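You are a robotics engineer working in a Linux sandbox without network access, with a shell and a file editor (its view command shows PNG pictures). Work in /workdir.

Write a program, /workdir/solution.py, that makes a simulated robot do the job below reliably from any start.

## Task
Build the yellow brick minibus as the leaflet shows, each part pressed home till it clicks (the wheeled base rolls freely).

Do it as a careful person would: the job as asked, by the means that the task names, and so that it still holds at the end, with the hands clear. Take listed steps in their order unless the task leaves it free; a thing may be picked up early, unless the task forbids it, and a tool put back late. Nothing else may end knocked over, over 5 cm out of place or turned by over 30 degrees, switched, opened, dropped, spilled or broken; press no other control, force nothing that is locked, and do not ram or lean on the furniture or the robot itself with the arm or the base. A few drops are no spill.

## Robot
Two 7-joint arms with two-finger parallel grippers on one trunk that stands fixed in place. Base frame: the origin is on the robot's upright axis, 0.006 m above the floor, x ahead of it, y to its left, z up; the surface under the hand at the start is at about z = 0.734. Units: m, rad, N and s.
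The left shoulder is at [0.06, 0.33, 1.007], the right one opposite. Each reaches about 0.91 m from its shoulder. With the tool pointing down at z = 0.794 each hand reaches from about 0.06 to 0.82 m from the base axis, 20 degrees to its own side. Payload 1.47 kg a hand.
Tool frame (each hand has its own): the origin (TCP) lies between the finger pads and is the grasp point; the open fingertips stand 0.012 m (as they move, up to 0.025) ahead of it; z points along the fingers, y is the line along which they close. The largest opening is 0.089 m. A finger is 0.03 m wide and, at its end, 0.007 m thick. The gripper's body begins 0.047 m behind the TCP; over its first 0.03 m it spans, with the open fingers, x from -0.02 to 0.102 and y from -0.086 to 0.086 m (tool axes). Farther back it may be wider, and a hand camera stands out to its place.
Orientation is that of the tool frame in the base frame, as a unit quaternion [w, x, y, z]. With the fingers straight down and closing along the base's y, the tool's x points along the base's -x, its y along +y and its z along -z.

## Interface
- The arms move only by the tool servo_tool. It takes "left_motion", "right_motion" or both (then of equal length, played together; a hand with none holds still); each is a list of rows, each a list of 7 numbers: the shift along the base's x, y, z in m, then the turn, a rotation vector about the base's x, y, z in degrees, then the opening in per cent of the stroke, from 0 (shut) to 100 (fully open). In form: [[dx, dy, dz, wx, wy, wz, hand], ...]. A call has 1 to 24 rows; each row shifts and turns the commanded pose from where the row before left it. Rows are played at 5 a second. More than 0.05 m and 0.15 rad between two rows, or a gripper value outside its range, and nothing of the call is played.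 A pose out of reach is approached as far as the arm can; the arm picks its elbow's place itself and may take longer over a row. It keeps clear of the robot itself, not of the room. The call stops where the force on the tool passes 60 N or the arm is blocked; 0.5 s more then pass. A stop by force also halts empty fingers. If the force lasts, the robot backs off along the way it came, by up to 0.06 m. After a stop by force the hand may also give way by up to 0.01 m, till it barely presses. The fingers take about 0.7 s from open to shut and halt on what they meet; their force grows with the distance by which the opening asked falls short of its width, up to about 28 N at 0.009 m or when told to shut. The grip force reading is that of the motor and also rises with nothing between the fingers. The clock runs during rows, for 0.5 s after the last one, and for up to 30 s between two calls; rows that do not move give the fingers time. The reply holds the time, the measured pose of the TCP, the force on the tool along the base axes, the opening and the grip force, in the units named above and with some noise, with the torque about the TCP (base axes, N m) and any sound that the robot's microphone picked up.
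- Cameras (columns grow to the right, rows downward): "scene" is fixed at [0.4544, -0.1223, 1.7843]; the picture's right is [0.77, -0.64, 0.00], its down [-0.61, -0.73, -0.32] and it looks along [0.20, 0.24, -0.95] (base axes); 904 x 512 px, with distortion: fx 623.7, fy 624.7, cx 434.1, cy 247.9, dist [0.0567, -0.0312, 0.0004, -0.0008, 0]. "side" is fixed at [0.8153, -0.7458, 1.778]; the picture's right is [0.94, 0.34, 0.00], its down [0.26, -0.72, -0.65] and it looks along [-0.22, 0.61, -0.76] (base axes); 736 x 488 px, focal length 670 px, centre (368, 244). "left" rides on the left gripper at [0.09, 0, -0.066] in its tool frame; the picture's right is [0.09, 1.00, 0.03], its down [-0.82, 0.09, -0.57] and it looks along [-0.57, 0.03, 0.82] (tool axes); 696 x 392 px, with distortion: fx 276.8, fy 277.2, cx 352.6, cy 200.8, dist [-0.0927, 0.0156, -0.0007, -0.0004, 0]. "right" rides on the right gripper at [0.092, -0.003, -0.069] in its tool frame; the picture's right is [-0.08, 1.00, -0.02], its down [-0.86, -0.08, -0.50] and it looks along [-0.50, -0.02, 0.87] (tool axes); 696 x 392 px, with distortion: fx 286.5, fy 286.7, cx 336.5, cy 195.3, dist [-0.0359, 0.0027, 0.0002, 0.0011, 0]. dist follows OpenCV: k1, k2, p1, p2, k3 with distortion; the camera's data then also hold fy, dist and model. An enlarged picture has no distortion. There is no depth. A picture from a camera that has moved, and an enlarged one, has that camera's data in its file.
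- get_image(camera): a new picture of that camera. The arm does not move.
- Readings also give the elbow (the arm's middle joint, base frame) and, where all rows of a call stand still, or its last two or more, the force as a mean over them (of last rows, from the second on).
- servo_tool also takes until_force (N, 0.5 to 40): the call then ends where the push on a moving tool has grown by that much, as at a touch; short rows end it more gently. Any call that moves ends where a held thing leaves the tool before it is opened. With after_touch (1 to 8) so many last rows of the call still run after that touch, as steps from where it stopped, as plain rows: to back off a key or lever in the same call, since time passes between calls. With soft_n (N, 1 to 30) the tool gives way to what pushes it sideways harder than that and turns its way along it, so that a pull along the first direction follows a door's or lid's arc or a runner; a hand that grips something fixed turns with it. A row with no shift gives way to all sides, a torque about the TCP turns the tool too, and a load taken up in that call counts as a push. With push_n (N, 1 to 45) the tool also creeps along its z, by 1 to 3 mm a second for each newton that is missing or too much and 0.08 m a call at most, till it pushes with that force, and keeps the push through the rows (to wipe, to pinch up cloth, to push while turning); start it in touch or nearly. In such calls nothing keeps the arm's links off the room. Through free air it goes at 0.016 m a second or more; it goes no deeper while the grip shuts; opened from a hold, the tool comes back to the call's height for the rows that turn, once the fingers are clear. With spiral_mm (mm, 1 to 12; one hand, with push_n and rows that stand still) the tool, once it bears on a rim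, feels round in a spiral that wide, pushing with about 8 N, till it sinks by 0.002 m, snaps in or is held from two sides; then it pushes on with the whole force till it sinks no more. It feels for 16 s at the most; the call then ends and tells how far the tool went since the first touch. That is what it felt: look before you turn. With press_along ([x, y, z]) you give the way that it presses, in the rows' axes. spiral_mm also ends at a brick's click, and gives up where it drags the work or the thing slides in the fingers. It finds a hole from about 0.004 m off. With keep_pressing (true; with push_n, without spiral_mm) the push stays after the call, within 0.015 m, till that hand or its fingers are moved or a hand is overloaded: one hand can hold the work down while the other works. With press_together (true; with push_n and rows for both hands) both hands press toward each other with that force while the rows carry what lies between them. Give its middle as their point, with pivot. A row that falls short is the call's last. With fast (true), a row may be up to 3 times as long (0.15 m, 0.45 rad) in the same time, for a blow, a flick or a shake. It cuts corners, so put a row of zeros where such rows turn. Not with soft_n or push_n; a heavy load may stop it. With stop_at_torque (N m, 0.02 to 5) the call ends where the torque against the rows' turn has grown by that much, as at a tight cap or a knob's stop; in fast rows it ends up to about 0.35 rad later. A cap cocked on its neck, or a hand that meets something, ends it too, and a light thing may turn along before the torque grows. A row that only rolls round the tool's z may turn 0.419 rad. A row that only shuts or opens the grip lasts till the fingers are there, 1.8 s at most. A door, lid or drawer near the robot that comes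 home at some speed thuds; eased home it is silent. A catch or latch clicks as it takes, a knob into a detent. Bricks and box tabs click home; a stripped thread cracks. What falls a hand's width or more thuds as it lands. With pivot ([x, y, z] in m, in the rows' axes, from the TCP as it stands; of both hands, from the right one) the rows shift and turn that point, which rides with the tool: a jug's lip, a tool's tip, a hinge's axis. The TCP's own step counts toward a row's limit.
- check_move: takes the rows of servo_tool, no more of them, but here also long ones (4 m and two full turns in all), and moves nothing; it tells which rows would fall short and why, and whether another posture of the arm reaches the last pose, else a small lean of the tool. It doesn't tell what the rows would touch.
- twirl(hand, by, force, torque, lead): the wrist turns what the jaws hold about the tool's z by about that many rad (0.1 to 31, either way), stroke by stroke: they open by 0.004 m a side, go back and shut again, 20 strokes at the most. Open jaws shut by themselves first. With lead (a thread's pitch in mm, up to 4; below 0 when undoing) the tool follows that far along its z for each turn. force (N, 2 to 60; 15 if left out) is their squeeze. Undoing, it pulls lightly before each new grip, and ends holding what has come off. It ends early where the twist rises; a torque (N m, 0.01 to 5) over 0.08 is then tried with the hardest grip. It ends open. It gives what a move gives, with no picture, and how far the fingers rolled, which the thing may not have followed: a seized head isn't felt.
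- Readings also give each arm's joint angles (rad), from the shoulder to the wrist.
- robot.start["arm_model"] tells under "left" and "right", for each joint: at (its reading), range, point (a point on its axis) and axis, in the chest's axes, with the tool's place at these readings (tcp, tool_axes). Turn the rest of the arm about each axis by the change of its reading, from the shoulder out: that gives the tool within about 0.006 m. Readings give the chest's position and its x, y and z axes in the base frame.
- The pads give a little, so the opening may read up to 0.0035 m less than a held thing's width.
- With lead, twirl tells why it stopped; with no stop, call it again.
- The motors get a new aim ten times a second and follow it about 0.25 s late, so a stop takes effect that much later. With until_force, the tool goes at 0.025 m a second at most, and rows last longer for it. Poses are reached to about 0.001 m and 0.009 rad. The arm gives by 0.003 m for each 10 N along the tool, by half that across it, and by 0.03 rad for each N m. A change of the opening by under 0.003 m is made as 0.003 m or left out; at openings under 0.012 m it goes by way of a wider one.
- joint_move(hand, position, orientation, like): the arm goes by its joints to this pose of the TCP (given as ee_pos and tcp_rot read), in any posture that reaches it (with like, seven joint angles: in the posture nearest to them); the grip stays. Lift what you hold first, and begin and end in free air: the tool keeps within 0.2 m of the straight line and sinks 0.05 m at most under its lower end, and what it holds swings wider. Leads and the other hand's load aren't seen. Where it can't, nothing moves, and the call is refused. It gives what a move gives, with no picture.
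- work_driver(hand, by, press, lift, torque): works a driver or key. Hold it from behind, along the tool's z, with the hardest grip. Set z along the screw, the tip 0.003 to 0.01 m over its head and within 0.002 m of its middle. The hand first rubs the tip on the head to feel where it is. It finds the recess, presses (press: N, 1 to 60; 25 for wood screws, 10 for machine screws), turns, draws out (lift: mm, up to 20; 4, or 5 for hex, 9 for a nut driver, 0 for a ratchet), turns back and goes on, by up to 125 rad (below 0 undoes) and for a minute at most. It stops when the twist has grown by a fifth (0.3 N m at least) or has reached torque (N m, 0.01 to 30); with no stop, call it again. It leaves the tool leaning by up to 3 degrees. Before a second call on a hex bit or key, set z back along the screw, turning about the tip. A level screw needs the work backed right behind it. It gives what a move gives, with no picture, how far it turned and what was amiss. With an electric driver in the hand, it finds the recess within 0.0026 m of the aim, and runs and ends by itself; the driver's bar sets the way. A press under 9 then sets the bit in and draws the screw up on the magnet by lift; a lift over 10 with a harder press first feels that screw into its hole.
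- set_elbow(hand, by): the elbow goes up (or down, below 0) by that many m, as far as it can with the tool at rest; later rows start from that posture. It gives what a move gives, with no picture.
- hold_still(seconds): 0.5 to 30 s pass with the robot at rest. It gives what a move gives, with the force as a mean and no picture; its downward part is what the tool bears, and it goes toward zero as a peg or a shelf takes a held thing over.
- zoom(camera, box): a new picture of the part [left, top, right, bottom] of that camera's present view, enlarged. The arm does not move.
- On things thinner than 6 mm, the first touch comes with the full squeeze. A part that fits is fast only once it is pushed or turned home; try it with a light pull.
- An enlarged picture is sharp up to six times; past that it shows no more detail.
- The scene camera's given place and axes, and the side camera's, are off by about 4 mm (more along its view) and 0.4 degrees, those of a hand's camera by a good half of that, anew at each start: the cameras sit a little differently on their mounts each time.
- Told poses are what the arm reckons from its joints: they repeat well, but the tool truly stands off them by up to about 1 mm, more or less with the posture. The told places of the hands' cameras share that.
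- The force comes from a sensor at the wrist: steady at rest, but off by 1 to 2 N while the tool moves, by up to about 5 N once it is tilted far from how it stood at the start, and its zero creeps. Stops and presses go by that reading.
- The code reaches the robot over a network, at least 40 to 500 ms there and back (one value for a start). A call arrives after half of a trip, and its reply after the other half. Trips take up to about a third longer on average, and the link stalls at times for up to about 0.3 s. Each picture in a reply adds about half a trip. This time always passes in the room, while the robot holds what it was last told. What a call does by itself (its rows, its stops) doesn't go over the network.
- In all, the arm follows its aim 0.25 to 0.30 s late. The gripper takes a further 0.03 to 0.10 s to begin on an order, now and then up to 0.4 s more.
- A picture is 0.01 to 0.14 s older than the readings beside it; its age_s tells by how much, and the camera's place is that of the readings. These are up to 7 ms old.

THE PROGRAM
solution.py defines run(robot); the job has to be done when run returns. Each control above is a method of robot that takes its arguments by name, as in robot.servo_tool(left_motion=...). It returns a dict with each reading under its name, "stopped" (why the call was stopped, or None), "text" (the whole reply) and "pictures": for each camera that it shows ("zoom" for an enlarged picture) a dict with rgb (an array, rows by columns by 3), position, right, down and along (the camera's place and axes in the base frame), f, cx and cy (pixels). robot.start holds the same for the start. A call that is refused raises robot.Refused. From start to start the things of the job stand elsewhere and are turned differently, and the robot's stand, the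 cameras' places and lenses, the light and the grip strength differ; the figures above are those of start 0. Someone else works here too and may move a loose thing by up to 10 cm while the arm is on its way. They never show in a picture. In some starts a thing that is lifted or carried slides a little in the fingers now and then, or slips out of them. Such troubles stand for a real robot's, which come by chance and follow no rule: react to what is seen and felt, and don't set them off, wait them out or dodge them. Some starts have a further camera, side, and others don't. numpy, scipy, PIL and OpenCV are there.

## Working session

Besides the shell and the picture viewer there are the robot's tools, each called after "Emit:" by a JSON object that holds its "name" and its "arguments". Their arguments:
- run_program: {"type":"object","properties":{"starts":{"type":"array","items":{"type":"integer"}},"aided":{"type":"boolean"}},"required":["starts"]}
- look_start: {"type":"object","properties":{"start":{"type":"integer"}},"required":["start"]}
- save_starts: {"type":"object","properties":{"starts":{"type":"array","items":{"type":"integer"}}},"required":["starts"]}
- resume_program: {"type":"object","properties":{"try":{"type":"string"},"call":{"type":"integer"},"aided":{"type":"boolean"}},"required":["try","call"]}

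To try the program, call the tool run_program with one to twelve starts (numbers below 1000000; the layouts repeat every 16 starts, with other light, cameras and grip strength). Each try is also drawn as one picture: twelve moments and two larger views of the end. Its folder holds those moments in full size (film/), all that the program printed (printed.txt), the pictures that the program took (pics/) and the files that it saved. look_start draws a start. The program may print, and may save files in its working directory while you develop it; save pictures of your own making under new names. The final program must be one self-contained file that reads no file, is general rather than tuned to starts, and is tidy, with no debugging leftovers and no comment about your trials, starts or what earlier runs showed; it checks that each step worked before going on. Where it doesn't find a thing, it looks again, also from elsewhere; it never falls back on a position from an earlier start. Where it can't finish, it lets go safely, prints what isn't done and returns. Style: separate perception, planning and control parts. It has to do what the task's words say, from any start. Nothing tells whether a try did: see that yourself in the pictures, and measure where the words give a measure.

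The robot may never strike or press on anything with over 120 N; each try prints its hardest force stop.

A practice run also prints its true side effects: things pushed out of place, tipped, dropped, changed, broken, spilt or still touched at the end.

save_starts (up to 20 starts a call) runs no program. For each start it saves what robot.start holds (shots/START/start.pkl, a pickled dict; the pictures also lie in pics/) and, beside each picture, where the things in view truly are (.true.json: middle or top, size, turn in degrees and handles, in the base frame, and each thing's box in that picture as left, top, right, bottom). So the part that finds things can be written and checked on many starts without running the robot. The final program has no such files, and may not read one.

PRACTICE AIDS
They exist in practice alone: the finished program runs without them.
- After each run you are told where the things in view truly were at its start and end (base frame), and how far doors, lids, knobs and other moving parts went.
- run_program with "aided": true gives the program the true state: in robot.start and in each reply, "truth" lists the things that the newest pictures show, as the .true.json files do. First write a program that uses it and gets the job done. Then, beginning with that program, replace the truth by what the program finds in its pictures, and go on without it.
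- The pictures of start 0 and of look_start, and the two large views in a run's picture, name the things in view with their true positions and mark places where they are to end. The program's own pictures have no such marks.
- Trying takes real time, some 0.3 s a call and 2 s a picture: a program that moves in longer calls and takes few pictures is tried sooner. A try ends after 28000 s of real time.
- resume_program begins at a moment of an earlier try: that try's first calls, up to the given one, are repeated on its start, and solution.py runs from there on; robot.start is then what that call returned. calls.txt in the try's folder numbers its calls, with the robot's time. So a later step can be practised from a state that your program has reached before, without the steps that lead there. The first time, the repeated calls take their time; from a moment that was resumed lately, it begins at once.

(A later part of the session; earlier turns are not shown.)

```bash
cd /workdir && wc -l dev/p*.py && cat dev/build.sh && cat dev/dbg.py
```

```text
Run 023 (32,33,45,47 complete; 46 FAILED at slope; real slip-outs in 46 S0, 47 S10, both recovered) (dev/good_023.py)
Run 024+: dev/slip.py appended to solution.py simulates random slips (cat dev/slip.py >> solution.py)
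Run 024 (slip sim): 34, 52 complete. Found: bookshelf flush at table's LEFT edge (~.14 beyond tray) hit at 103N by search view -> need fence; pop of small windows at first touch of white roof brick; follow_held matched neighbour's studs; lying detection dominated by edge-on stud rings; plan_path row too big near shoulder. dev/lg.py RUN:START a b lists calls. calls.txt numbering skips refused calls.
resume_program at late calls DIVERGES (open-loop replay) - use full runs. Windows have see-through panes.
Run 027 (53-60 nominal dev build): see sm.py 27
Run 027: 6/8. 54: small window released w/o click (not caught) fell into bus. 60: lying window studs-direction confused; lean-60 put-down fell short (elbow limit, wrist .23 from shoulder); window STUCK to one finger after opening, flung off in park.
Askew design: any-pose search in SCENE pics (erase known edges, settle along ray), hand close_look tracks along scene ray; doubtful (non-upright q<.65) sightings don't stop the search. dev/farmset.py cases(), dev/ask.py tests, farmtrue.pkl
  377 dev/p1_model.py
  274 dev/p2_see.py
  190 dev/p3_table.py
  457 dev/p4_plan.py
  201 dev/p5_ctl.py
  255 dev/p6_job.py
  283 dev/p7_job.py
 2037 total
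#!/bin/bash
# build.sh [final]
cd /workdir; cat dev/p[0-9]_*.py > solution.py
[ "$1" = final ] || cat dev/dbg.py >> solution.py
python3 -c "import runpy; runpy.run_path('solution.py')" && wc -l solution.py


# ---------------- development wrapper ----------------
import pickle, time as _time, traceback
np.set_printoptions(precision=2, suppress=True, linewidth=220)
_S = dict(n=0, t=0, log=[], fits=[], states={}, depth=0, truth=None)
def _tw(T):
    v = to_twist(T); return f'{(v[:3]*1000).round(2)}{(v[3:]/DEG).round(2)}'
def _ps(T): return f'{(T[:3,3]*1000).round(1)} h{heading(T)/DEG:.1f} t{np.degrees(np.arccos(min(1,abs(T[2,2])))):.1f}'
def _p(*a): print(f"{_S['n']:3d} {_S['t']:5.0f}", *a)
class _Rec:
    def __init__(s, r): s.r = r; s.start = r.start; s.Refused = r.Refused
    def __getattr__(s, name):
        def call(**k):
            _S['n'] += 1
            try: rep = getattr(s.r, name)(**k)
            except s.r.Refused as e:
                _p('REFUSED', name, e); _S['log'].append((name, k, str(e))); raise
            _S['t'] = rep.get('time_s', _S['t'])
            for c in rep.get('pictures', {}).values(): c['n'] = _S['n']
            _S['log'].append((name, k, {a: ({c: {x: y for x, y in d.items() if x != 'rgb'} for c, d in b.items()} if a == 'pictures' else b) for a, b in rep.items()}))
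            ex = [l for l in rep['text'].split('\n') if l.startswith('heard') or 'first touch' in l]
            st = rep.get('stopped')
            if ex or st and 'as much as was asked' not in st: _p('   !', ex, st)
            return rep
        return call
def _wrap(owner, name, after=None, before=None):
    g = globals(); f = g[name] if owner is None else getattr(owner, name)
    def w(*a, **k):
        if before: before(*a, **k)
        r = f(*a, **k)
        if after: after(r, *a, **k)
        return r
    if owner is None: g[name] = w
    else: setattr(owner, name, w)
_wrap(Picture, '__init__', lambda r, s, d, m: setattr(s, 'n', d.get('n', 0)))
_wrap(Setback, '__init__', lambda r, s, *a: _p('SETBACK', *a))
def _a(r, pics, kinds, *a, **k):
    _p('  detect', [f'{t.kind.name[:9]} {t.quality:.2f}' + '' * 0 + ('' if t.upright else ' LYING') for t in r])
    for p in pics: _S['fits'].append((p.n, p.pose, [(t.kind.name, t.pose, t.quality) for t in r]))
_wrap(None, 'detect', _a)
for _f in ('follow_bus',): _wrap(None, _f, lambda r, p, steps, *a, **k: (_S['fits'].append((p.n, p.pose, [([LEAFLET.index(s) for s in steps], *r)])), _S.update(qb=r[1])))
_wrap(None, 'follow_held', lambda r, p, kind, *a, **k: (_S['fits'].append((p.n, p.pose, [(kind.name, *r)])), _S.update(qh=r[1])))
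_wrap(None, 'solve_mount', lambda r, s: _p('  mount', _tw(r[0]), 'base', _ps(r[1]), 'misfit', round(r[2], 2), len(s)))
_wrap(None, 'plan_pick', lambda r, *a, **k: _S.get('mute') or _p('  pick', r and f'{r.side} cost {r.cost:.1f} direct {r.direct} w {r.grasp.width*1000:.0f} open {r.opening*1000:.0f} at {_ps(r.thing.pose)} grasp {_ps(r.grasp.tool)}'))
def _o(v): return f'{(v[:3]*1000).round(2)}{(v[3:]/DEG).round(1)}'
def _a(r, b, arm, step, *a, **k):
    _p(f"  sight q {_S['qh']:.2f} {_S['qb']:.2f} off", _o(seat_offset(step, b.world.bus, arm.tool @ arm.load.pose)), 'dheld', _o(difference(_S['held'], arm.load.pose)), 'bus', _ps(b.world.bus), 'F', arm.wrench[:3])
_wrap(Builder, 'sight', _a, lambda b, arm, *a: _S.update(held=arm.load.pose))
_wrap(None, 'track_seated', lambda r, p, step, built, bus, *a: (_S['fits'].append((p.n, p.pose, [(step.kind.name, r.pose, r.quality)])), _p(f"  SEATED q {r.quality:.2f} {_S['qb']:.2f}", _o(seat_offset(step, bus, r.pose)), 'bus', _ps(bus), step.title)))
_wrap(Workshop, 'close_look', lambda r, b, arm, t: _p(f'  close {r.quality:.2f}', _o(difference(t.pose, r.pose)), 'up', r.pose[2, :3]))
_wrap(None, 'plan_staging', lambda r, *a: (_S.update(mute=0), _p('  staging', _ps(r), 'up', r[2, :3])), lambda *a: _S.update(mute=1))
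_wrap(Arm, 'swing', None, lambda s, goal, like: like is FOLDED or _p('  SWING', s.side, _ps(goal), like))
_wrap(Builder, 'check_bus', lambda r, b: _p('  CHECKED', len(b.world.built), 'clicks', b.link.clicks, 'missing', [k.name for k in b.world.missing()]))
_wrap(Arm, 'press', lambda r, *a, **k: _S.update(pr=None), lambda s, point, most, c: (_S.update(pr=s.tool), _p('  PRESS', most)))
_wrap(Arm, 'play', lambda r, s, steps, **k: _S.get('pr') is not None and _p('     press', (np.sum(steps, 0) / ([MM]*3+[DEG]*3)).round(1), (difference(_S['pr'], s.tool) / ([MM]*3+[DEG]*3)).round(1), s.wrench))
def _snap(b):
    w = b.world
    _S['states'][_S['n']] = dict(table=w.table, bus=w.bus, built=len(w.built), loose=[(t.kind.name, t.pose) for t in w.loose], trays=[(t.pose, t.half) for t in w.trays],
        leaflet=[(s.normals, s.offsets) for s in w.leaflet], bare=w.bare, room=w.room, scene=b.scene.mount, arms={k: (a.camera.mount, a.opening, a.parked, a.bracket) for k, a in b.arms.items()})
def _restore(b):
    s = _S['resume']['state']; w = b.world; K = {st.kind.name: st.kind for st in LEAFLET}
    w.table, w.bus, w.built, w.bare, w.room, b.scene.mount = s['table'], s['bus'], LEAFLET[:s['built']], s['bare'], s['room'], s['scene']
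    w.loose = [Thing(K[n], p) for n, p in s['loose']]; w.trays = [Tray(*t) for t in s['trays']]; w.leaflet = [Solid(*t) for t in s['leaflet']]
    b.link.clicks = s['built']
    for k, a in b.arms.items(): a.camera.mount, a.opening, a.parked, a.bracket = s['arms'][k][:4]; a.aim = a.tool
_work = Builder.work
def _resumed(b):
    _restore(b); b.prepared = True
    while b.world.steps_left() and len(b.world.built) < _S.get('until', 99): b.persist(b.advance)
Builder.work = lambda b: _resumed(b) if _S.get('resume', {}).get('state') else _work(b)
_wrap(Builder, 'build_next', None, lambda b: (_snap(b), _p('STEP', LEAFLET.index(b.world.steps_left()[0]), b.world.steps_left()[0].title)))
_wrap(Workshop, 'take', lambda r, b, pick: _p('  took w', round(b.arms[pick.side].width*1000, 1), 'err', _tw(inverse(pick.tool) @ b.arms[pick.side].tool), 'F', b.arms[pick.side].wrench[:3]))
_wrap(Builder, 'brace', lambda r, b, arm: _p('  braced', _S['qb'], _tw(inverse(plan_brace(b.world, arm.shoulder)) @ arm.tool), arm.wrench[:3]))
_wrap(None, 'find_bus', lambda r, *a, **k: _p('  find_bus', r[1], r[0] is not None and _ps(r[0])))
_run = run
def run(robot):
    t = _time.time(); c = _time.process_time(); rec = _Rec(robot)
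    if 'resume' in _S:
        R = _S['resume']; rec.start = {**R['start'], **robot.start, 'pictures': R['start']['pictures']}
    try: globals().get('experiment', _run)(rec)
    except Exception: print(traceback.format_exc()[-900:])
    pickle.dump(({k: v for k, v in robot.start.items()}, _S['log'], _S['fits'], _S['states']), open('log.pkl', 'wb'))
    robot.get_image(camera='scene')
    print('real', round(_time.time() - t), 'cpu', round(_time.process_time() - c))
    print(' ' * 2600)
```

```bash
cd /workdir && cat dev/p1_model.py dev/p2_see.py
```

```text
"""Builds the yellow brick minibus of the leaflet on its wheeled base.

The scene camera finds the parts. The base is set down where both arms reach it, and each hand
camera is calibrated on it. Every part is then looked at closely, picked up, lined up with its
studs by the hand camera, pressed home and checked.
"""
import copy
import itertools
from contextlib import contextmanager
from dataclasses import dataclass, field
from functools import cached_property, lru_cache, partial

import cv2
import numpy as np
from scipy.optimize import least_squares
from scipy.spatial.transform import Rotation

# ======================================================================================
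# Geometry
# ======================================================================================

MM = 0.001
DEG = np.pi / 180
X, Y, Z = np.eye(3)


def turn(vector):
    """The rotation matrix of a rotation vector."""
    return Rotation.from_rotvec(vector).as_matrix()


def turn_vector(matrix):
    return Rotation.from_matrix(matrix[:3, :3]).as_rotvec()


def pose(position=(0, 0, 0), rotation=np.eye(3)):
    matrix = np.eye(4)
    matrix[:3, :3], matrix[:3, 3] = rotation, position
    return matrix


def from_twist(twist):
    return pose(twist[:3], turn(twist[3:]))


def to_twist(matrix):
    return np.r_[matrix[:3, 3], turn_vector(matrix)]


def inverse(matrix):
    return np.linalg.inv(matrix)


def apply(matrix, points):
    return np.asarray(points) @ matrix[:3, :3].T + matrix[:3, 3]


def raised(matrix, height):
    return pose(height * Z) @ matrix


def length(vectors):
    return np.linalg.norm(vectors, axis=-1)


def unit(vectors):
    return vectors / (length(vectors)[..., None] + 1e-12)


def wrap(angle):
    return (angle + np.pi) % (2 * np.pi) - np.pi


def heading(matrix):
    """The direction of a frame's x axis, seen from above."""
    return np.arctan2(matrix[1, 0], matrix[0, 0])


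def difference(before, after):
    """The shift and the turn, in base axes, from one pose to another."""
    return np.r_[after[:3, 3] - before[:3, 3], turn_vector(after[:3, :3] @ before[:3, :3].T)]


def levelled(place, most=6 * DEG):
    """A pose turned so that its most upright axis is plumb, if that takes no more than this angle."""
    column = np.abs(place[2, :3]).argmax()
    axis = place[:3, column] * np.sign(place[2, column])
    tilt = np.arccos(min(1.0, axis[2]))
    return pose(place[:3, 3], turn(unit(np.cross(axis, Z)) * tilt) @ place[:3, :3]) if tilt <= most else place


def grid(*axes):
    return np.stack(np.meshgrid(*axes, indexing="ij"), -1).reshape(-1, len(axes))


def span(half, step):
    """Values from -half to half, zero among them."""
    count = int(round(half / step))
    return np.arange(-count, count + 1) * step


def around(point, radius, height=0.02):
    return point + grid(span(radius, radius), span(radius, radius), [-height, height])


@dataclass
class Solid:
    """A convex body: the points with normals @ point <= offsets."""
    normals: np.ndarray
    offsets: np.ndarray

    @staticmethod
    def box(low, high):
        return Solid(np.vstack([np.eye(3), -np.eye(3)]), np.r_[high, -np.asarray(low)])

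    @staticmethod
    def post(centre, radius, bottom, top, sides=8):
        angles = np.arange(sides) * 2 * np.pi / sides
        walls = np.c_[np.cos(angles), np.sin(angles), 0 * angles]
        return Solid(np.vstack([walls, Z, -Z]), np.r_[walls[:, :2] @ centre + radius, top, -bottom])

    def cut(self, normal, point):
        return Solid(np.vstack([self.normals, normal]), np.r_[self.offsets, normal @ point])

    def moved(self, matrix):
        normals = self.normals @ matrix[:3, :3].T
        return Solid(normals, self.offsets + normals @ matrix[:3, 3])

    def distance(self, points):
        """How far points are outside at least; below zero inside."""
        return (points @ self.normals.T - self.offsets).max(-1)

    def hides(self, points, rays):
        rate = rays @ self.normals.T
        reach = (self.offsets - 0.1 * MM - points @ self.normals.T) / np.where(rate == 0, 1e-9, rate)
        return np.where(rate >= 0, reach, np.inf).min(1) > np.where(rate < 0, reach, 0).max(1)


# ======================================================================================
# The kit and its leaflet
# ======================================================================================

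PITCH = 16 * MM
LEVEL = 19.2 * MM
PLAY = 0.25 * MM
STUD_RADIUS, STUD_BORE, STUD_HEIGHT = 4.6 * MM, 2.95 * MM, 4.15 * MM
SLOPE_LIP = 7 * MM
WALL = 2.3 * MM                             # of the hollow underside
TUBE_RADIUS = 3.25 * MM                     # for each row of studs
WINDOW_JAMB, WINDOW_SILL = 4.6 * MM, 6.4 * MM
PLATE, DECK = 10.6 * MM, 32 * MM            # the base plate's thickness; its top over the table
AXLE = 49 * MM                              # from the base's middle
TRAY_FLOOR, TRAY_RIM, TRAY_WALL = 4 * MM, 16 * MM, 6 * MM


@dataclass(frozen=True)
class Kind:
    """A sort of part. Its frame lies in its middle, x along it and z along its studs."""
    name: str
    colour: str
    form: str
    columns: int
    rows: int
    height: float
    symmetry: int = 2

    @cached_property
    def half(self):
        return np.array([self.columns * PITCH / 2 - PLAY, self.rows * PITCH / 2 - PLAY, self.height / 2])

    @cached_property
    def cells(self):
        return grid(*[(np.arange(n) - (n - 1) / 2) * PITCH for n in (self.columns, self.rows)])

    @cached_property
    def studs(self):
        return self.cells[self.cells[:, 1] < 0] if self.form == "slope" else self.cells

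    @cached_property
    def likenesses(self):
        """The turns that leave the part as it is."""
        return [pose(rotation=turn(Z * 2 * np.pi * k / self.symmetry)) for k in range(self.symmetry)]


BASE = Kind("wheeled base", "grey", "plate", 8, 4, PLATE)
YELLOW = Kind("yellow brick", "yellow", "brick", 4, 2, LEVEL)
WHITE = Kind("white brick", "white", "brick", 4, 2, LEVEL)
SLOPE = Kind("yellow slope", "yellow", "slope", 4, 2, LEVEL, symmetry=1)
WIDE_WINDOW = Kind("wide window", "blue", "window", 4, 1, 2 * LEVEL)
SMALL_WINDOW = Kind("small window", "blue", "window", 2, 1, 2 * LEVEL)
ROUND = Kind("orange round brick", "orange", "round", 2, 2, LEVEL, symmetry=4)


@dataclass(frozen=True)
class Step:
    """A part's place on the base: its middle in columns (from the rear), rows and levels."""
    title: str
    kind: Kind
    column: float
    row: float
    level: int
    angle: float = -90 * DEG

    @cached_property
    def seat(self):
        height = PLATE / 2 + self.level * LEVEL + self.kind.height / 2
        return pose([(self.column - 3.5) * PITCH, (self.row - 1.5) * PITCH, height], turn(Z * self.angle))


LEAFLET = (
    Step("right floor brick", YELLOW, 1.5, 0.5, 0, angle=0),
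    Step("left floor brick", YELLOW, 1.5, 2.5, 0, angle=0),
    Step("white floor brick", WHITE, 4.5, 1.5, 0),
    Step("bonnet", SLOPE, 6.5, 1.5, 0),
    Step("rear window", WIDE_WINDOW, 0, 1.5, 1),
    Step("right side window", SMALL_WINDOW, 2.5, 0, 1, angle=0),
    Step("left side window", SMALL_WINDOW, 2.5, 3, 1, angle=0),
    Step("windscreen", WIDE_WINDOW, 5, 1.5, 1),
    Step("rear roof brick", YELLOW, 0.5, 1.5, 3),
    Step("white roof brick", WHITE, 2.5, 1.5, 3),
    Step("front roof brick", YELLOW, 4.5, 1.5, 3),
    Step("roof light", ROUND, 4.5, 1.5, 4),
)


@dataclass(eq=False)
class Thing:
    """A part where it was seen. Quality is how well its edges showed, evidence how many did."""
    kind: Kind
    pose: np.ndarray
    quality: float = 0.0
    evidence: float = 0.0

    @property
    def position(self):
        return self.pose[:3, 3]

    @property
    def upright(self):
        return self.pose[2, 2] > np.cos(10 * DEG)

    @property
    def points(self):
        return apply(self.pose, shape_of(self.kind).points)


@dataclass
class Shape:
    """Points along a body's edges, with the edge's way and the two faces that meet in it.

    The points of small rings crowd together when seen edge-on, so each counts only from some steepness on.
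    The lines on a barrel have long face normals, which makes them count only where they are its outline.
    """
    points: np.ndarray
    tangents: np.ndarray
    faces: np.ndarray
    steepness: np.ndarray
    solids: list

    def moved(self, matrix):
        rotation = matrix[:3, :3].T
        return Shape(apply(matrix, self.points), self.tangents @ rotation, self.faces @ rotation, self.steepness,
                     [solid.moved(matrix) for solid in self.solids])

    def only(self, chosen):
        return Shape(self.points[chosen], self.tangents[chosen], self.faces[chosen], self.steepness[chosen], self.solids)

    def thinned(self, count):
        return self.only(np.random.default_rng(0).permutation(len(self.points))[:count])

    def facing(self, rays):
        toward = np.einsum("kij,...kj->...ki", self.faces, rays).max(-1)
        return (toward > 0.08) & (toward < 1.05) & (np.abs(rays[..., 2]) >= self.steepness)

    def seen_from(self, eye, screens=()):
        rays = unit(eye - self.points)
        shown = np.flatnonzero(self.facing(rays))
        for solid in [*screens, *self.solids]:
            shown = shown[~solid.hides(self.points[shown], rays[shown])]
        return self.only(shown)


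def straight_edge(start, end, *faces):
    start, end = np.array(start), np.array(end)
    count = max(2, int(length(end - start) / (2 * MM)))
    return [(start + (end - start) * (k + 0.5) / count, unit(end - start), faces, 0.0) for k in range(count)]


def spokes(count):
    return turn(np.outer(np.arange(count) + 0.5, Z * 2 * np.pi / count)) @ X


def round_edge(centre, radius, count, cap=None, outward=1, steepness=(0.3, 0.5)):
    return [(centre + radius * spoke, np.cross(Z, spoke), (outward * spoke, spoke if cap is None else cap), least)
            for spoke, least in zip(spokes(count), itertools.cycle(steepness))]


def opening_edges(middle, one_half, other_half):
    """The edges of a square opening in the face that lies round this middle."""
    return [point for out, along in ((one_half, other_half), (other_half, one_half)) for side in (middle + out, middle - out)
            for point in straight_edge(side - along, side + along, unit(middle), unit(middle))]


def prism_edges(half_length, profile):
    """The edges of a body along x whose cross-section has these (y, z) corners, anticlockwise."""
    corners = [np.array([0, y, z]) for y, z in profile]
    sides = list(zip(corners, corners[1:] + corners[:1]))
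    normals = [np.cross(unit(end - start), X) for start, end in sides]
    edges = []
    for k, (start, end) in enumerate(sides):
        edges += straight_edge(start - half_length * X, start + half_length * X, normals[k - 1], normals[k])
        for way in (X, -X):
            edges += straight_edge(start + half_length * way, end + half_length * way, way, normals[k])
    return edges, Solid(np.array([*normals, X, -X]),
                        np.r_[[n @ c for n, c in zip(normals, corners)], half_length, half_length])


@lru_cache(None)
def shape_of(kind):
    """A part's shape; the first of its solids is its body without the studs."""
    a, b, h = kind.half
    if kind.form == "round":
        edges = [point for cap in (Z, -Z) for point in round_edge(h * cap, a, 48, cap, steepness=[0])]
        edges += round_edge(-h * Z, a - WALL, 40, -Z, outward=0, steepness=[0])
        for spoke in spokes(32):
            edges += straight_edge(a * spoke - h * Z, a * spoke + h * Z, 5 * spoke, 5 * spoke)
        body = Solid.post(np.zeros(2), a - 0.2 * MM, -h, h, 24)
    else:
        front = [(b, SLOPE_LIP - h), (0, h)] if kind.form == "slope" else [(b, h)]
        edges, body = prism_edges(a, [(-b, -h), (b, -h), *front, (-b, h)])
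        edges += opening_edges(-h * Z, (a - WALL) * X, (b - WALL) * Y)
    if kind.form == "window":
        for side in (Y, -Y):
            edges += opening_edges(b * side, (a - WINDOW_JAMB) * X, (h - WINDOW_SILL) * Z)
    for x in kind.cells[kind.rows::kind.rows, 0] - PITCH / 2:
        edges += round_edge(np.array([x, 0, -h]), TUBE_RADIUS * kind.rows, 8 * kind.rows, -Z, outward=0)
    solids = [body]
    for stud in kind.studs:
        top = np.r_[stud, h + STUD_HEIGHT]
        edges += round_edge(top, STUD_RADIUS, 14, Z, steepness=(0.01, 0.4, 0.2))
        edges += round_edge(top, STUD_BORE, 12, Z, outward=-1) + round_edge(np.r_[stud, h], STUD_RADIUS + 0.1 * MM, 14)
        solids.append(Solid.post(stud, 0.9 * STUD_RADIUS, h, h + STUD_HEIGHT))
    return Shape(*map(np.array, zip(*edges)), solids)


@lru_cache(None)
def bus_shape(steps):
    """The shape of the base with these steps built on it."""
    shapes = [shape_of(step.kind).moved(step.seat) for step in reversed(steps)] + [shape_of(BASE)]
    blocks = [shape.solids[0] for shape in shapes]
    columns = zip(*[(shape.points, shape.tangents, shape.faces, shape.steepness) for shape in shapes])
    whole = Shape(*map(np.concatenate, columns), blocks + [stud for shape in shapes for stud in shape.solids[1:]])
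    return whole.only(np.min([block.distance(whole.points + 0.3 * MM * Z) for block in blocks], 0) > -0.2 * MM)


def bodies(steps, bus):
    return [shape_of(step.kind).solids[0].moved(bus @ step.seat) for step in steps]


def sinks_into(kind, place, solids):
    """Whether a part would have to lie some millimetres deep in one of these bodies."""
    core = apply(place, grid(*[np.linspace(-1, 1, 4)] * 3) * (kind.half - 3 * MM))
    return any(solid.distance(core).min() < 0 for solid in solids)


def resting_turns(kind):
    """The ways in which a part can lie on a level top, upright first."""
    others = {"round": [(90, roll) for roll in range(15, 90, 15)], "slope": [(90, 90), (90, -90), (-139.5, 0)]}
    ways = [(0, 0), (90, 0), (180, 0)] + others.get(kind.form, [(90, 90)])
    return [turn(X * tip * DEG) @ turn(Z * roll * DEG) for tip, roll in ways]


def underside(kind, rotation):
    """How far a part, turned so, reaches below its middle."""
    return DECK - PLATE / 2 if kind is BASE else -(shape_of(kind).points @ rotation[2, :3]).min()


# ======================================================================================
# Perception
# ======================================================================================

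TINTS = {"orange": (-20, 32, 0.45), "yellow": (22, 68, 0.5), "green": (75, 185, 0.24), "blue": (190, 260, 0.3)}
FAINT_MATCH, FAIR_MATCH, CLEAR_MATCH = 0.33, 0.44, 0.55


class Picture:
    """An undistorted picture. Its pose is the told one, put right by the camera's mount error."""

    def __init__(self, data, mount):
        axes = Rotation.from_matrix(np.c_[data["right"], data["down"], data["along"]]).as_matrix()
        self.rgb = np.ascontiguousarray(data["rgb"]).astype(np.float32)
        self.told = pose(data["position"], axes)
        self.pose = self.told @ mount
        self.eye = self.pose[:3, 3]
        self.focal = float(data["f"])
        self.centre = np.array([data["cx"], data["cy"]]) - 0.5
        self.size = np.array(self.rgb.shape[1::-1])
        self._fields, self._masks, self._spent = {}, {}, np.zeros((0, 2))

    def without(self, shapes):
        """The same picture, in which the edges of these shapes no longer count."""
        edges = [shape.only(self.margin(shape.points) > 0).seen_from(self.eye) for shape in shapes]
        rest = copy.copy(self)
        rest._fields = {}
        rest._spent = self.project(np.vstack([e.points + shift * e.tangents for e in edges for shift in span(0.8 * MM, 0.4 * MM)]))
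        return rest

    def local(self, points):
        return (points - self.eye) @ self.pose[:3, :3]

    def project(self, points):
        local = self.local(points)
        return self.centre + self.focal * local[..., :2] / np.maximum(local[..., 2:], 1e-4)

    def margin(self, points):
        """How far inside the picture points lie, in pixels."""
        pixels = self.project(points)
        return np.minimum(pixels, self.size - 1 - pixels).min(-1)

    def scale(self, point):
        """Pixels for each metre at this point."""
        return self.focal / max(self.local(point)[2], 0.02)

    def read(self, image, points):
        """An image's values where these points show; zero outside."""
        pixels = np.clip(np.rint(self.project(points)), 0, self.size - 1).astype(int)
        values = image[pixels[..., 1], pixels[..., 0]]
        values[self.margin(points) < 0] = 0
        return values

    def directions(self, points, tangents):
        local, along = self.local(points), tangents @ self.pose[:3, :3]
        return unit(along[..., :2] * local[..., 2:] - local[..., :2] * along[..., 2:])

    @cached_property
    def smooth(self):
        return cv2.GaussianBlur(self.rgb, (0, 0), 0.7)

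    def edge_field(self, shrink):
        """Edge strength (0 to 1) and twice the edge's direction, as complex numbers."""
        if shrink not in self._fields:
            image = cv2.resize(self.rgb, None, fx=shrink, fy=shrink, interpolation=cv2.INTER_AREA)
            gx, gy = (cv2.Scharr(image, -1, *order) / 32 for order in ((1, 0), (0, 1)))
            energy = (gx * gx + gy * gy).sum(2) + (1.5 + 0.025 * length(image)) ** 2
            parts = np.dstack([(gy * gy - gx * gx).sum(2), -2 * (gx * gy).sum(2)]) / energy[..., None]
            spent = np.histogram2d(*(shrink * (self._spent + 0.5)).T[::-1], [np.arange(n + 1) for n in energy.shape])[0]
            parts[cv2.blur(np.sign(spent), (3, 3)) > 0.2] *= 0.2
            parts = cv2.GaussianBlur(parts, (0, 0), 0.7)
            self._fields[shrink] = np.pad((parts[..., 0] + 1j * parts[..., 1])[1:-1, 1:-1], 1)
        return self._fields[shrink]

    def mask(self, colour):
        if colour not in self._masks:
            self._masks[colour] = colour_mask(self.rgb, colour)
        return self._masks[colour]


def colour_mask(rgb, colour):
    hue, saturation, _ = cv2.split(cv2.cvtColor(cv2.GaussianBlur(rgb, (0, 0), 1.2) + 2, cv2.COLOR_RGB2HSV))
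    if colour not in TINTS:
        return saturation < 0.5
    first_hue, last_hue, least_saturation = TINTS[colour]
    return ((hue - first_hue) % 360 < last_hue - first_hue) & (saturation > least_saturation)


def scan(picture, shape, rotations, centres, density=1.2 / MM):
    """How well a shape's edges show (-1 to 1), for each rotation and each of some close centres."""
    middle = centres.mean(0)
    shrink = min(1.0, 2 ** (np.round(2 * np.log2(density / picture.scale(middle))) / 2))
    edges = picture.edge_field(shrink)
    back = np.swapaxes(rotations, 1, 2)
    points = shape.points @ back
    facing = shape.facing(unit((picture.eye - middle - points) @ rotations))
    ways = picture.directions(middle + points, shape.tangents @ back)
    weights = (facing * (ways[..., 0] - 1j * ways[..., 1]) ** 2).astype(np.complex64)
    lens = shrink * np.array([[picture.focal, 0, 0], [0, picture.focal, 0], [*(picture.centre + 0.5), 1 / shrink]])
    offsets = (points @ picture.pose[:3, :3] @ lens).astype(np.float32)
    origins = (picture.local(centres) @ lens).astype(np.float32)
    scores = []
    batch = max(1, 50000 // (len(centres) * len(shape.points)))
    for some in (slice(first, first + batch) for first in range(0, len(rotations), batch)):
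        u, v, depth = (origins[None, :, None, k] + offsets[some, None, :, k] for k in range(3))
        index = (np.clip(v / depth, 0, edges.shape[0] - 1).astype(np.int32) * edges.shape[1]
                 + np.clip(u / depth, 0, edges.shape[1] - 1).astype(np.int32))
        scores.append((edges.take(index) @ weights[some, :, None])[..., 0].real)
    return np.vstack(scores) / np.maximum(facing.sum(1), 1)[:, None]


def edge_offsets(picture, pixels, normals, spread):
    """How far along its normal an edge lies from each pixel, and how sure that is."""
    stride = max(0.5, spread / 5)
    steps = span(3 * spread + 2, stride)
    lines = pixels[:, None] + steps[None, :, None] * normals[:, None]
    sideways = (normals[:, ::-1] * [1, -1])[:, None]
    profile = np.mean([cv2.remap(picture.smooth, (lines + k * sideways).astype(np.float32), None,
                                 cv2.INTER_LINEAR, borderMode=cv2.BORDER_REPLICATE) for k in (-1.3, 0, 1.3)], 0)
    slope = length(profile[:, 2:] - profile[:, :-2]) / np.sqrt(2 * stride)
    before, here, after = slope[:, :-2], slope[:, 1:-1], slope[:, 2:]
    peak = (here > before) & (here >= after)
    places = steps[2:-2] + peak * stride / 2 * (before - after) / np.minimum(before - 2 * here + after, -1e-6)
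    contrast = (here / (1.5 + 0.025 * length(profile[:, 2:-2]))) ** 2
    weights = peak * contrast / (1 + contrast) * np.exp(-0.5 * (places / spread) ** 2)
    total = weights.sum(1)
    return (weights * places).sum(1) / (total + 1e-9), total / (total + 0.3)


def shown_edges(picture, shape, place, screens=()):
    back = inverse(place)
    shape = shape.only(picture.margin(apply(place, shape.points)) > 3)
    return shape.seen_from(apply(back, picture.eye), [screen.moved(back) for screen in screens])


def fit(picture, shape, guess, doubt, screens=(), reach=1.0 * MM):
    """Draws a shape onto the picture's edges, from a pose that is off by about `reach` at most.

    Doubt is how far the guess may be off, along and about the shape's own axes. Gives the pose,
    how well the edges match there, and how many of them are in view.
    """
    place, scale = guess, picture.scale(guess[:3, 3])
    stiffness = np.diag(1 / np.square(doubt))
    for turn_number, spread in enumerate(np.geomspace(reach, 0.2 * MM, 10)):
        if turn_number % 5 == 0:
            edges = shown_edges(picture, shape, place, screens)
            if len(edges.points) < 25:
                return guess, 0.0, 0
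        points = apply(place, edges.points)
        local = picture.local(points)
        normals = picture.directions(points, edges.tangents @ place[:3, :3].T)[:, ::-1] * [-1, 1]
        offsets, weights = edge_offsets(picture, picture.project(points), normals, max(0.8, spread * scale))
        pull = np.c_[normals, -(normals * local[:, :2]).sum(1) / local[:, 2]] * picture.focal / local[:, 2:]
        pull = pull @ picture.pose[:3, :3].T @ place[:3, :3]
        jacobian = np.c_[pull, np.cross(edges.points, pull)]
        weighted = jacobian.T * weights / 4
        strain = stiffness @ to_twist(inverse(guess) @ place)
        place = place @ from_twist(np.linalg.solve(weighted @ jacobian + stiffness, weighted @ offsets - strain))
    quality = scan(picture, edges, place[None, :3, :3], place[None, :3, 3], density=2.5 / MM)[0, 0]
    return place, float(quality), len(edges.points)


def fit_firmly(picture, shape, guess, doubt, screens=(), hop=PITCH):
    """Fits till the pose settles, and makes sure that it is not a whole stud off."""
    best = fit(picture, shape, guess, doubt, screens, 1.3 * MM)
    for _ in range(3):
        place, quality, _ = best
        if quality < 0.7 * FAINT_MATCH:
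            break
        hops = apply(place, hop * np.array([0 * X, X, -X, Y, -Y]))
        edges = shown_edges(picture, shape, place, screens)
        scores = np.array([scan(picture, edges, place[None, :3, :3], centre[None])[0, 0] for centre in hops])
        settled = length(place[:3, 3] - guess[:3, 3]) < 1.5 * MM
        scores[0] *= 0.9 if settled else 1.0
        if settled and (hop == 0 or scores.argmax() == 0):
            break
        guess = pose(hops[scores.argmax()], place[:3, :3])
        other = fit(picture, shape, guess, doubt, screens)
        if other[1] <= quality:
            break
        best = other
    return best


def colour_match(picture, kind, place, screens=()):
    """Whether a part shows in its colour (0 to 1); glare may wash out most of a tint."""
    edges = shape_of(kind).points
    points = apply(place, 0.8 * edges[np.abs(edges[:, 2]) <= kind.half[2] + 1e-6])
    shown = picture.margin(points) > 0
    for screen in screens:
        shown &= ~screen.hides(points, unit(picture.eye - points))
    share = picture.read(picture.mask(kind.colour), points[shown]).mean() if shown.any() else 0.0
    return float(np.interp(share, (0.05, 0.3) if kind.colour in TINTS else (0.5, 0.8), (0, 1)))


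def overlap(first, second):
    """Whether two sightings claim the same room."""
    if length(first.position - second.position) > length(first.kind.half) + length(second.kind.half):
        return False
    for one, other in ((first, second), (second, first)):
        points = apply(one.pose, grid(*[np.linspace(-1, 1, 4)] * 3) * (one.kind.half - 5 * MM))
        points[:, 2] = other.position[2]
        if shape_of(other.kind).solids[0].moved(other.pose).distance(points).min() < 0:
            return True
    return False


def likely_middles(picture, kind, scale):
    """Where in a picture the middle of such a part may lie."""
    def square(size):
        return (int(size * scale) | 1,) * 2

    filled = cv2.morphologyEx(picture.mask(kind.colour).astype(np.float32), cv2.MORPH_CLOSE, np.ones(square(0.8 * kind.height)))
    likely = cv2.blur(filled, square(PITCH)) > 0.4
    if kind.colour not in TINTS:
        near, far = (cv2.blur(picture.rgb.min(2), square(size)) for size in (0.02, 0.12))
        likely &= (cv2.blur(np.abs(picture.edge_field(1.0)), square(2 * PITCH)) > 0.1) & (near > 1.08 * far)
    return likely


def sweep(picture, shape, rotations, centres):
    """The likeliest poses of a shape among many centres, patch by patch, each with its score."""
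    hints = []
    patches = np.unique(centres[:, :2] // (24 * MM), axis=0, return_inverse=True)[1].ravel()
    for patch in np.unique(patches):
        close = centres[patches == patch]
        scores = scan(picture, shape, rotations, close)
        for _ in range(2):
            r, c = np.unravel_index(scores.argmax(), scores.shape)
            hints.append((pose(close[c], rotations[r]), float(scores[r, c])))
            scores[:, length(close - close[c]) < 10 * MM] = -1
    return hints


def share_out(pictures, low, high, floor_at):
    """Spots on the floor between two corners, grouped by the picture that shows them best."""
    places = grid(*[np.arange(a, b, 2 * MM) for a, b in zip(low, high)])
    spots = np.c_[places, floor_at(places)]
    choices = np.argmax([picture.margin(spots + LEVEL * Z) for picture in pictures], 0)
    return [(picture, spots[choices == k]) for k, picture in enumerate(pictures) if (choices == k).any()]


def detect(pictures, kinds, low, high, floor_at, screens=(), known=(), toppled=False):
    """Finds parts of these kinds between two corners on the table, the best seen first."""
    hints = []
    for kind, (picture, spots) in itertools.product(kinds, share_out(pictures, low, high, floor_at)):
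        likely = likely_middles(picture, kind, picture.scale(spots.mean(0)))
        sample = shape_of(kind).thinned(260)
        for way, resting in enumerate(resting_turns(kind)[:None if toppled else 1]):
            angles = np.arange(0, 2 * np.pi / (1 if way else kind.symmetry), 2.8 * MM / length(kind.half))
            centres = spots + Z * underside(kind, resting)
            hints += [(Thing(kind, *hint), picture) for hint in
                      sweep(picture, sample, turn(np.outer(angles, Z)) @ resting, centres[picture.read(likely, centres)])]
    sightings, tried = [], []
    for hint, picture in sorted(hints, key=lambda pair: -pair[0].quality):
        if hint.quality < FAINT_MATCH / 2:
            break
        rivals = [other for other in tried if other.kind is hint.kind and overlap(hint, other)]
        if len(rivals) > 3 or rivals and hint.quality < 0.7 * rivals[0].quality:
            continue
        tried.append(hint)
        upward = np.abs(hint.pose[2, :3])
        doubt = np.r_[10 * MM - 7 * MM * upward, 0.5 * DEG + 5 * DEG * upward]
        place, quality, count = fit_firmly(picture, shape_of(hint.kind), hint.pose, doubt, screens)
        quality *= colour_match(picture, hint.kind, place, screens)
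        if quality > FAIR_MATCH:
            sightings.append(Thing(hint.kind, levelled(place), quality, quality ** 2 * np.sqrt(count)))
    found = []
    for thing in sorted(sightings, key=lambda thing: -thing.evidence):
        if not any(overlap(thing, other) for other in [*known, *found]):
            found.append(thing)
    return found
```

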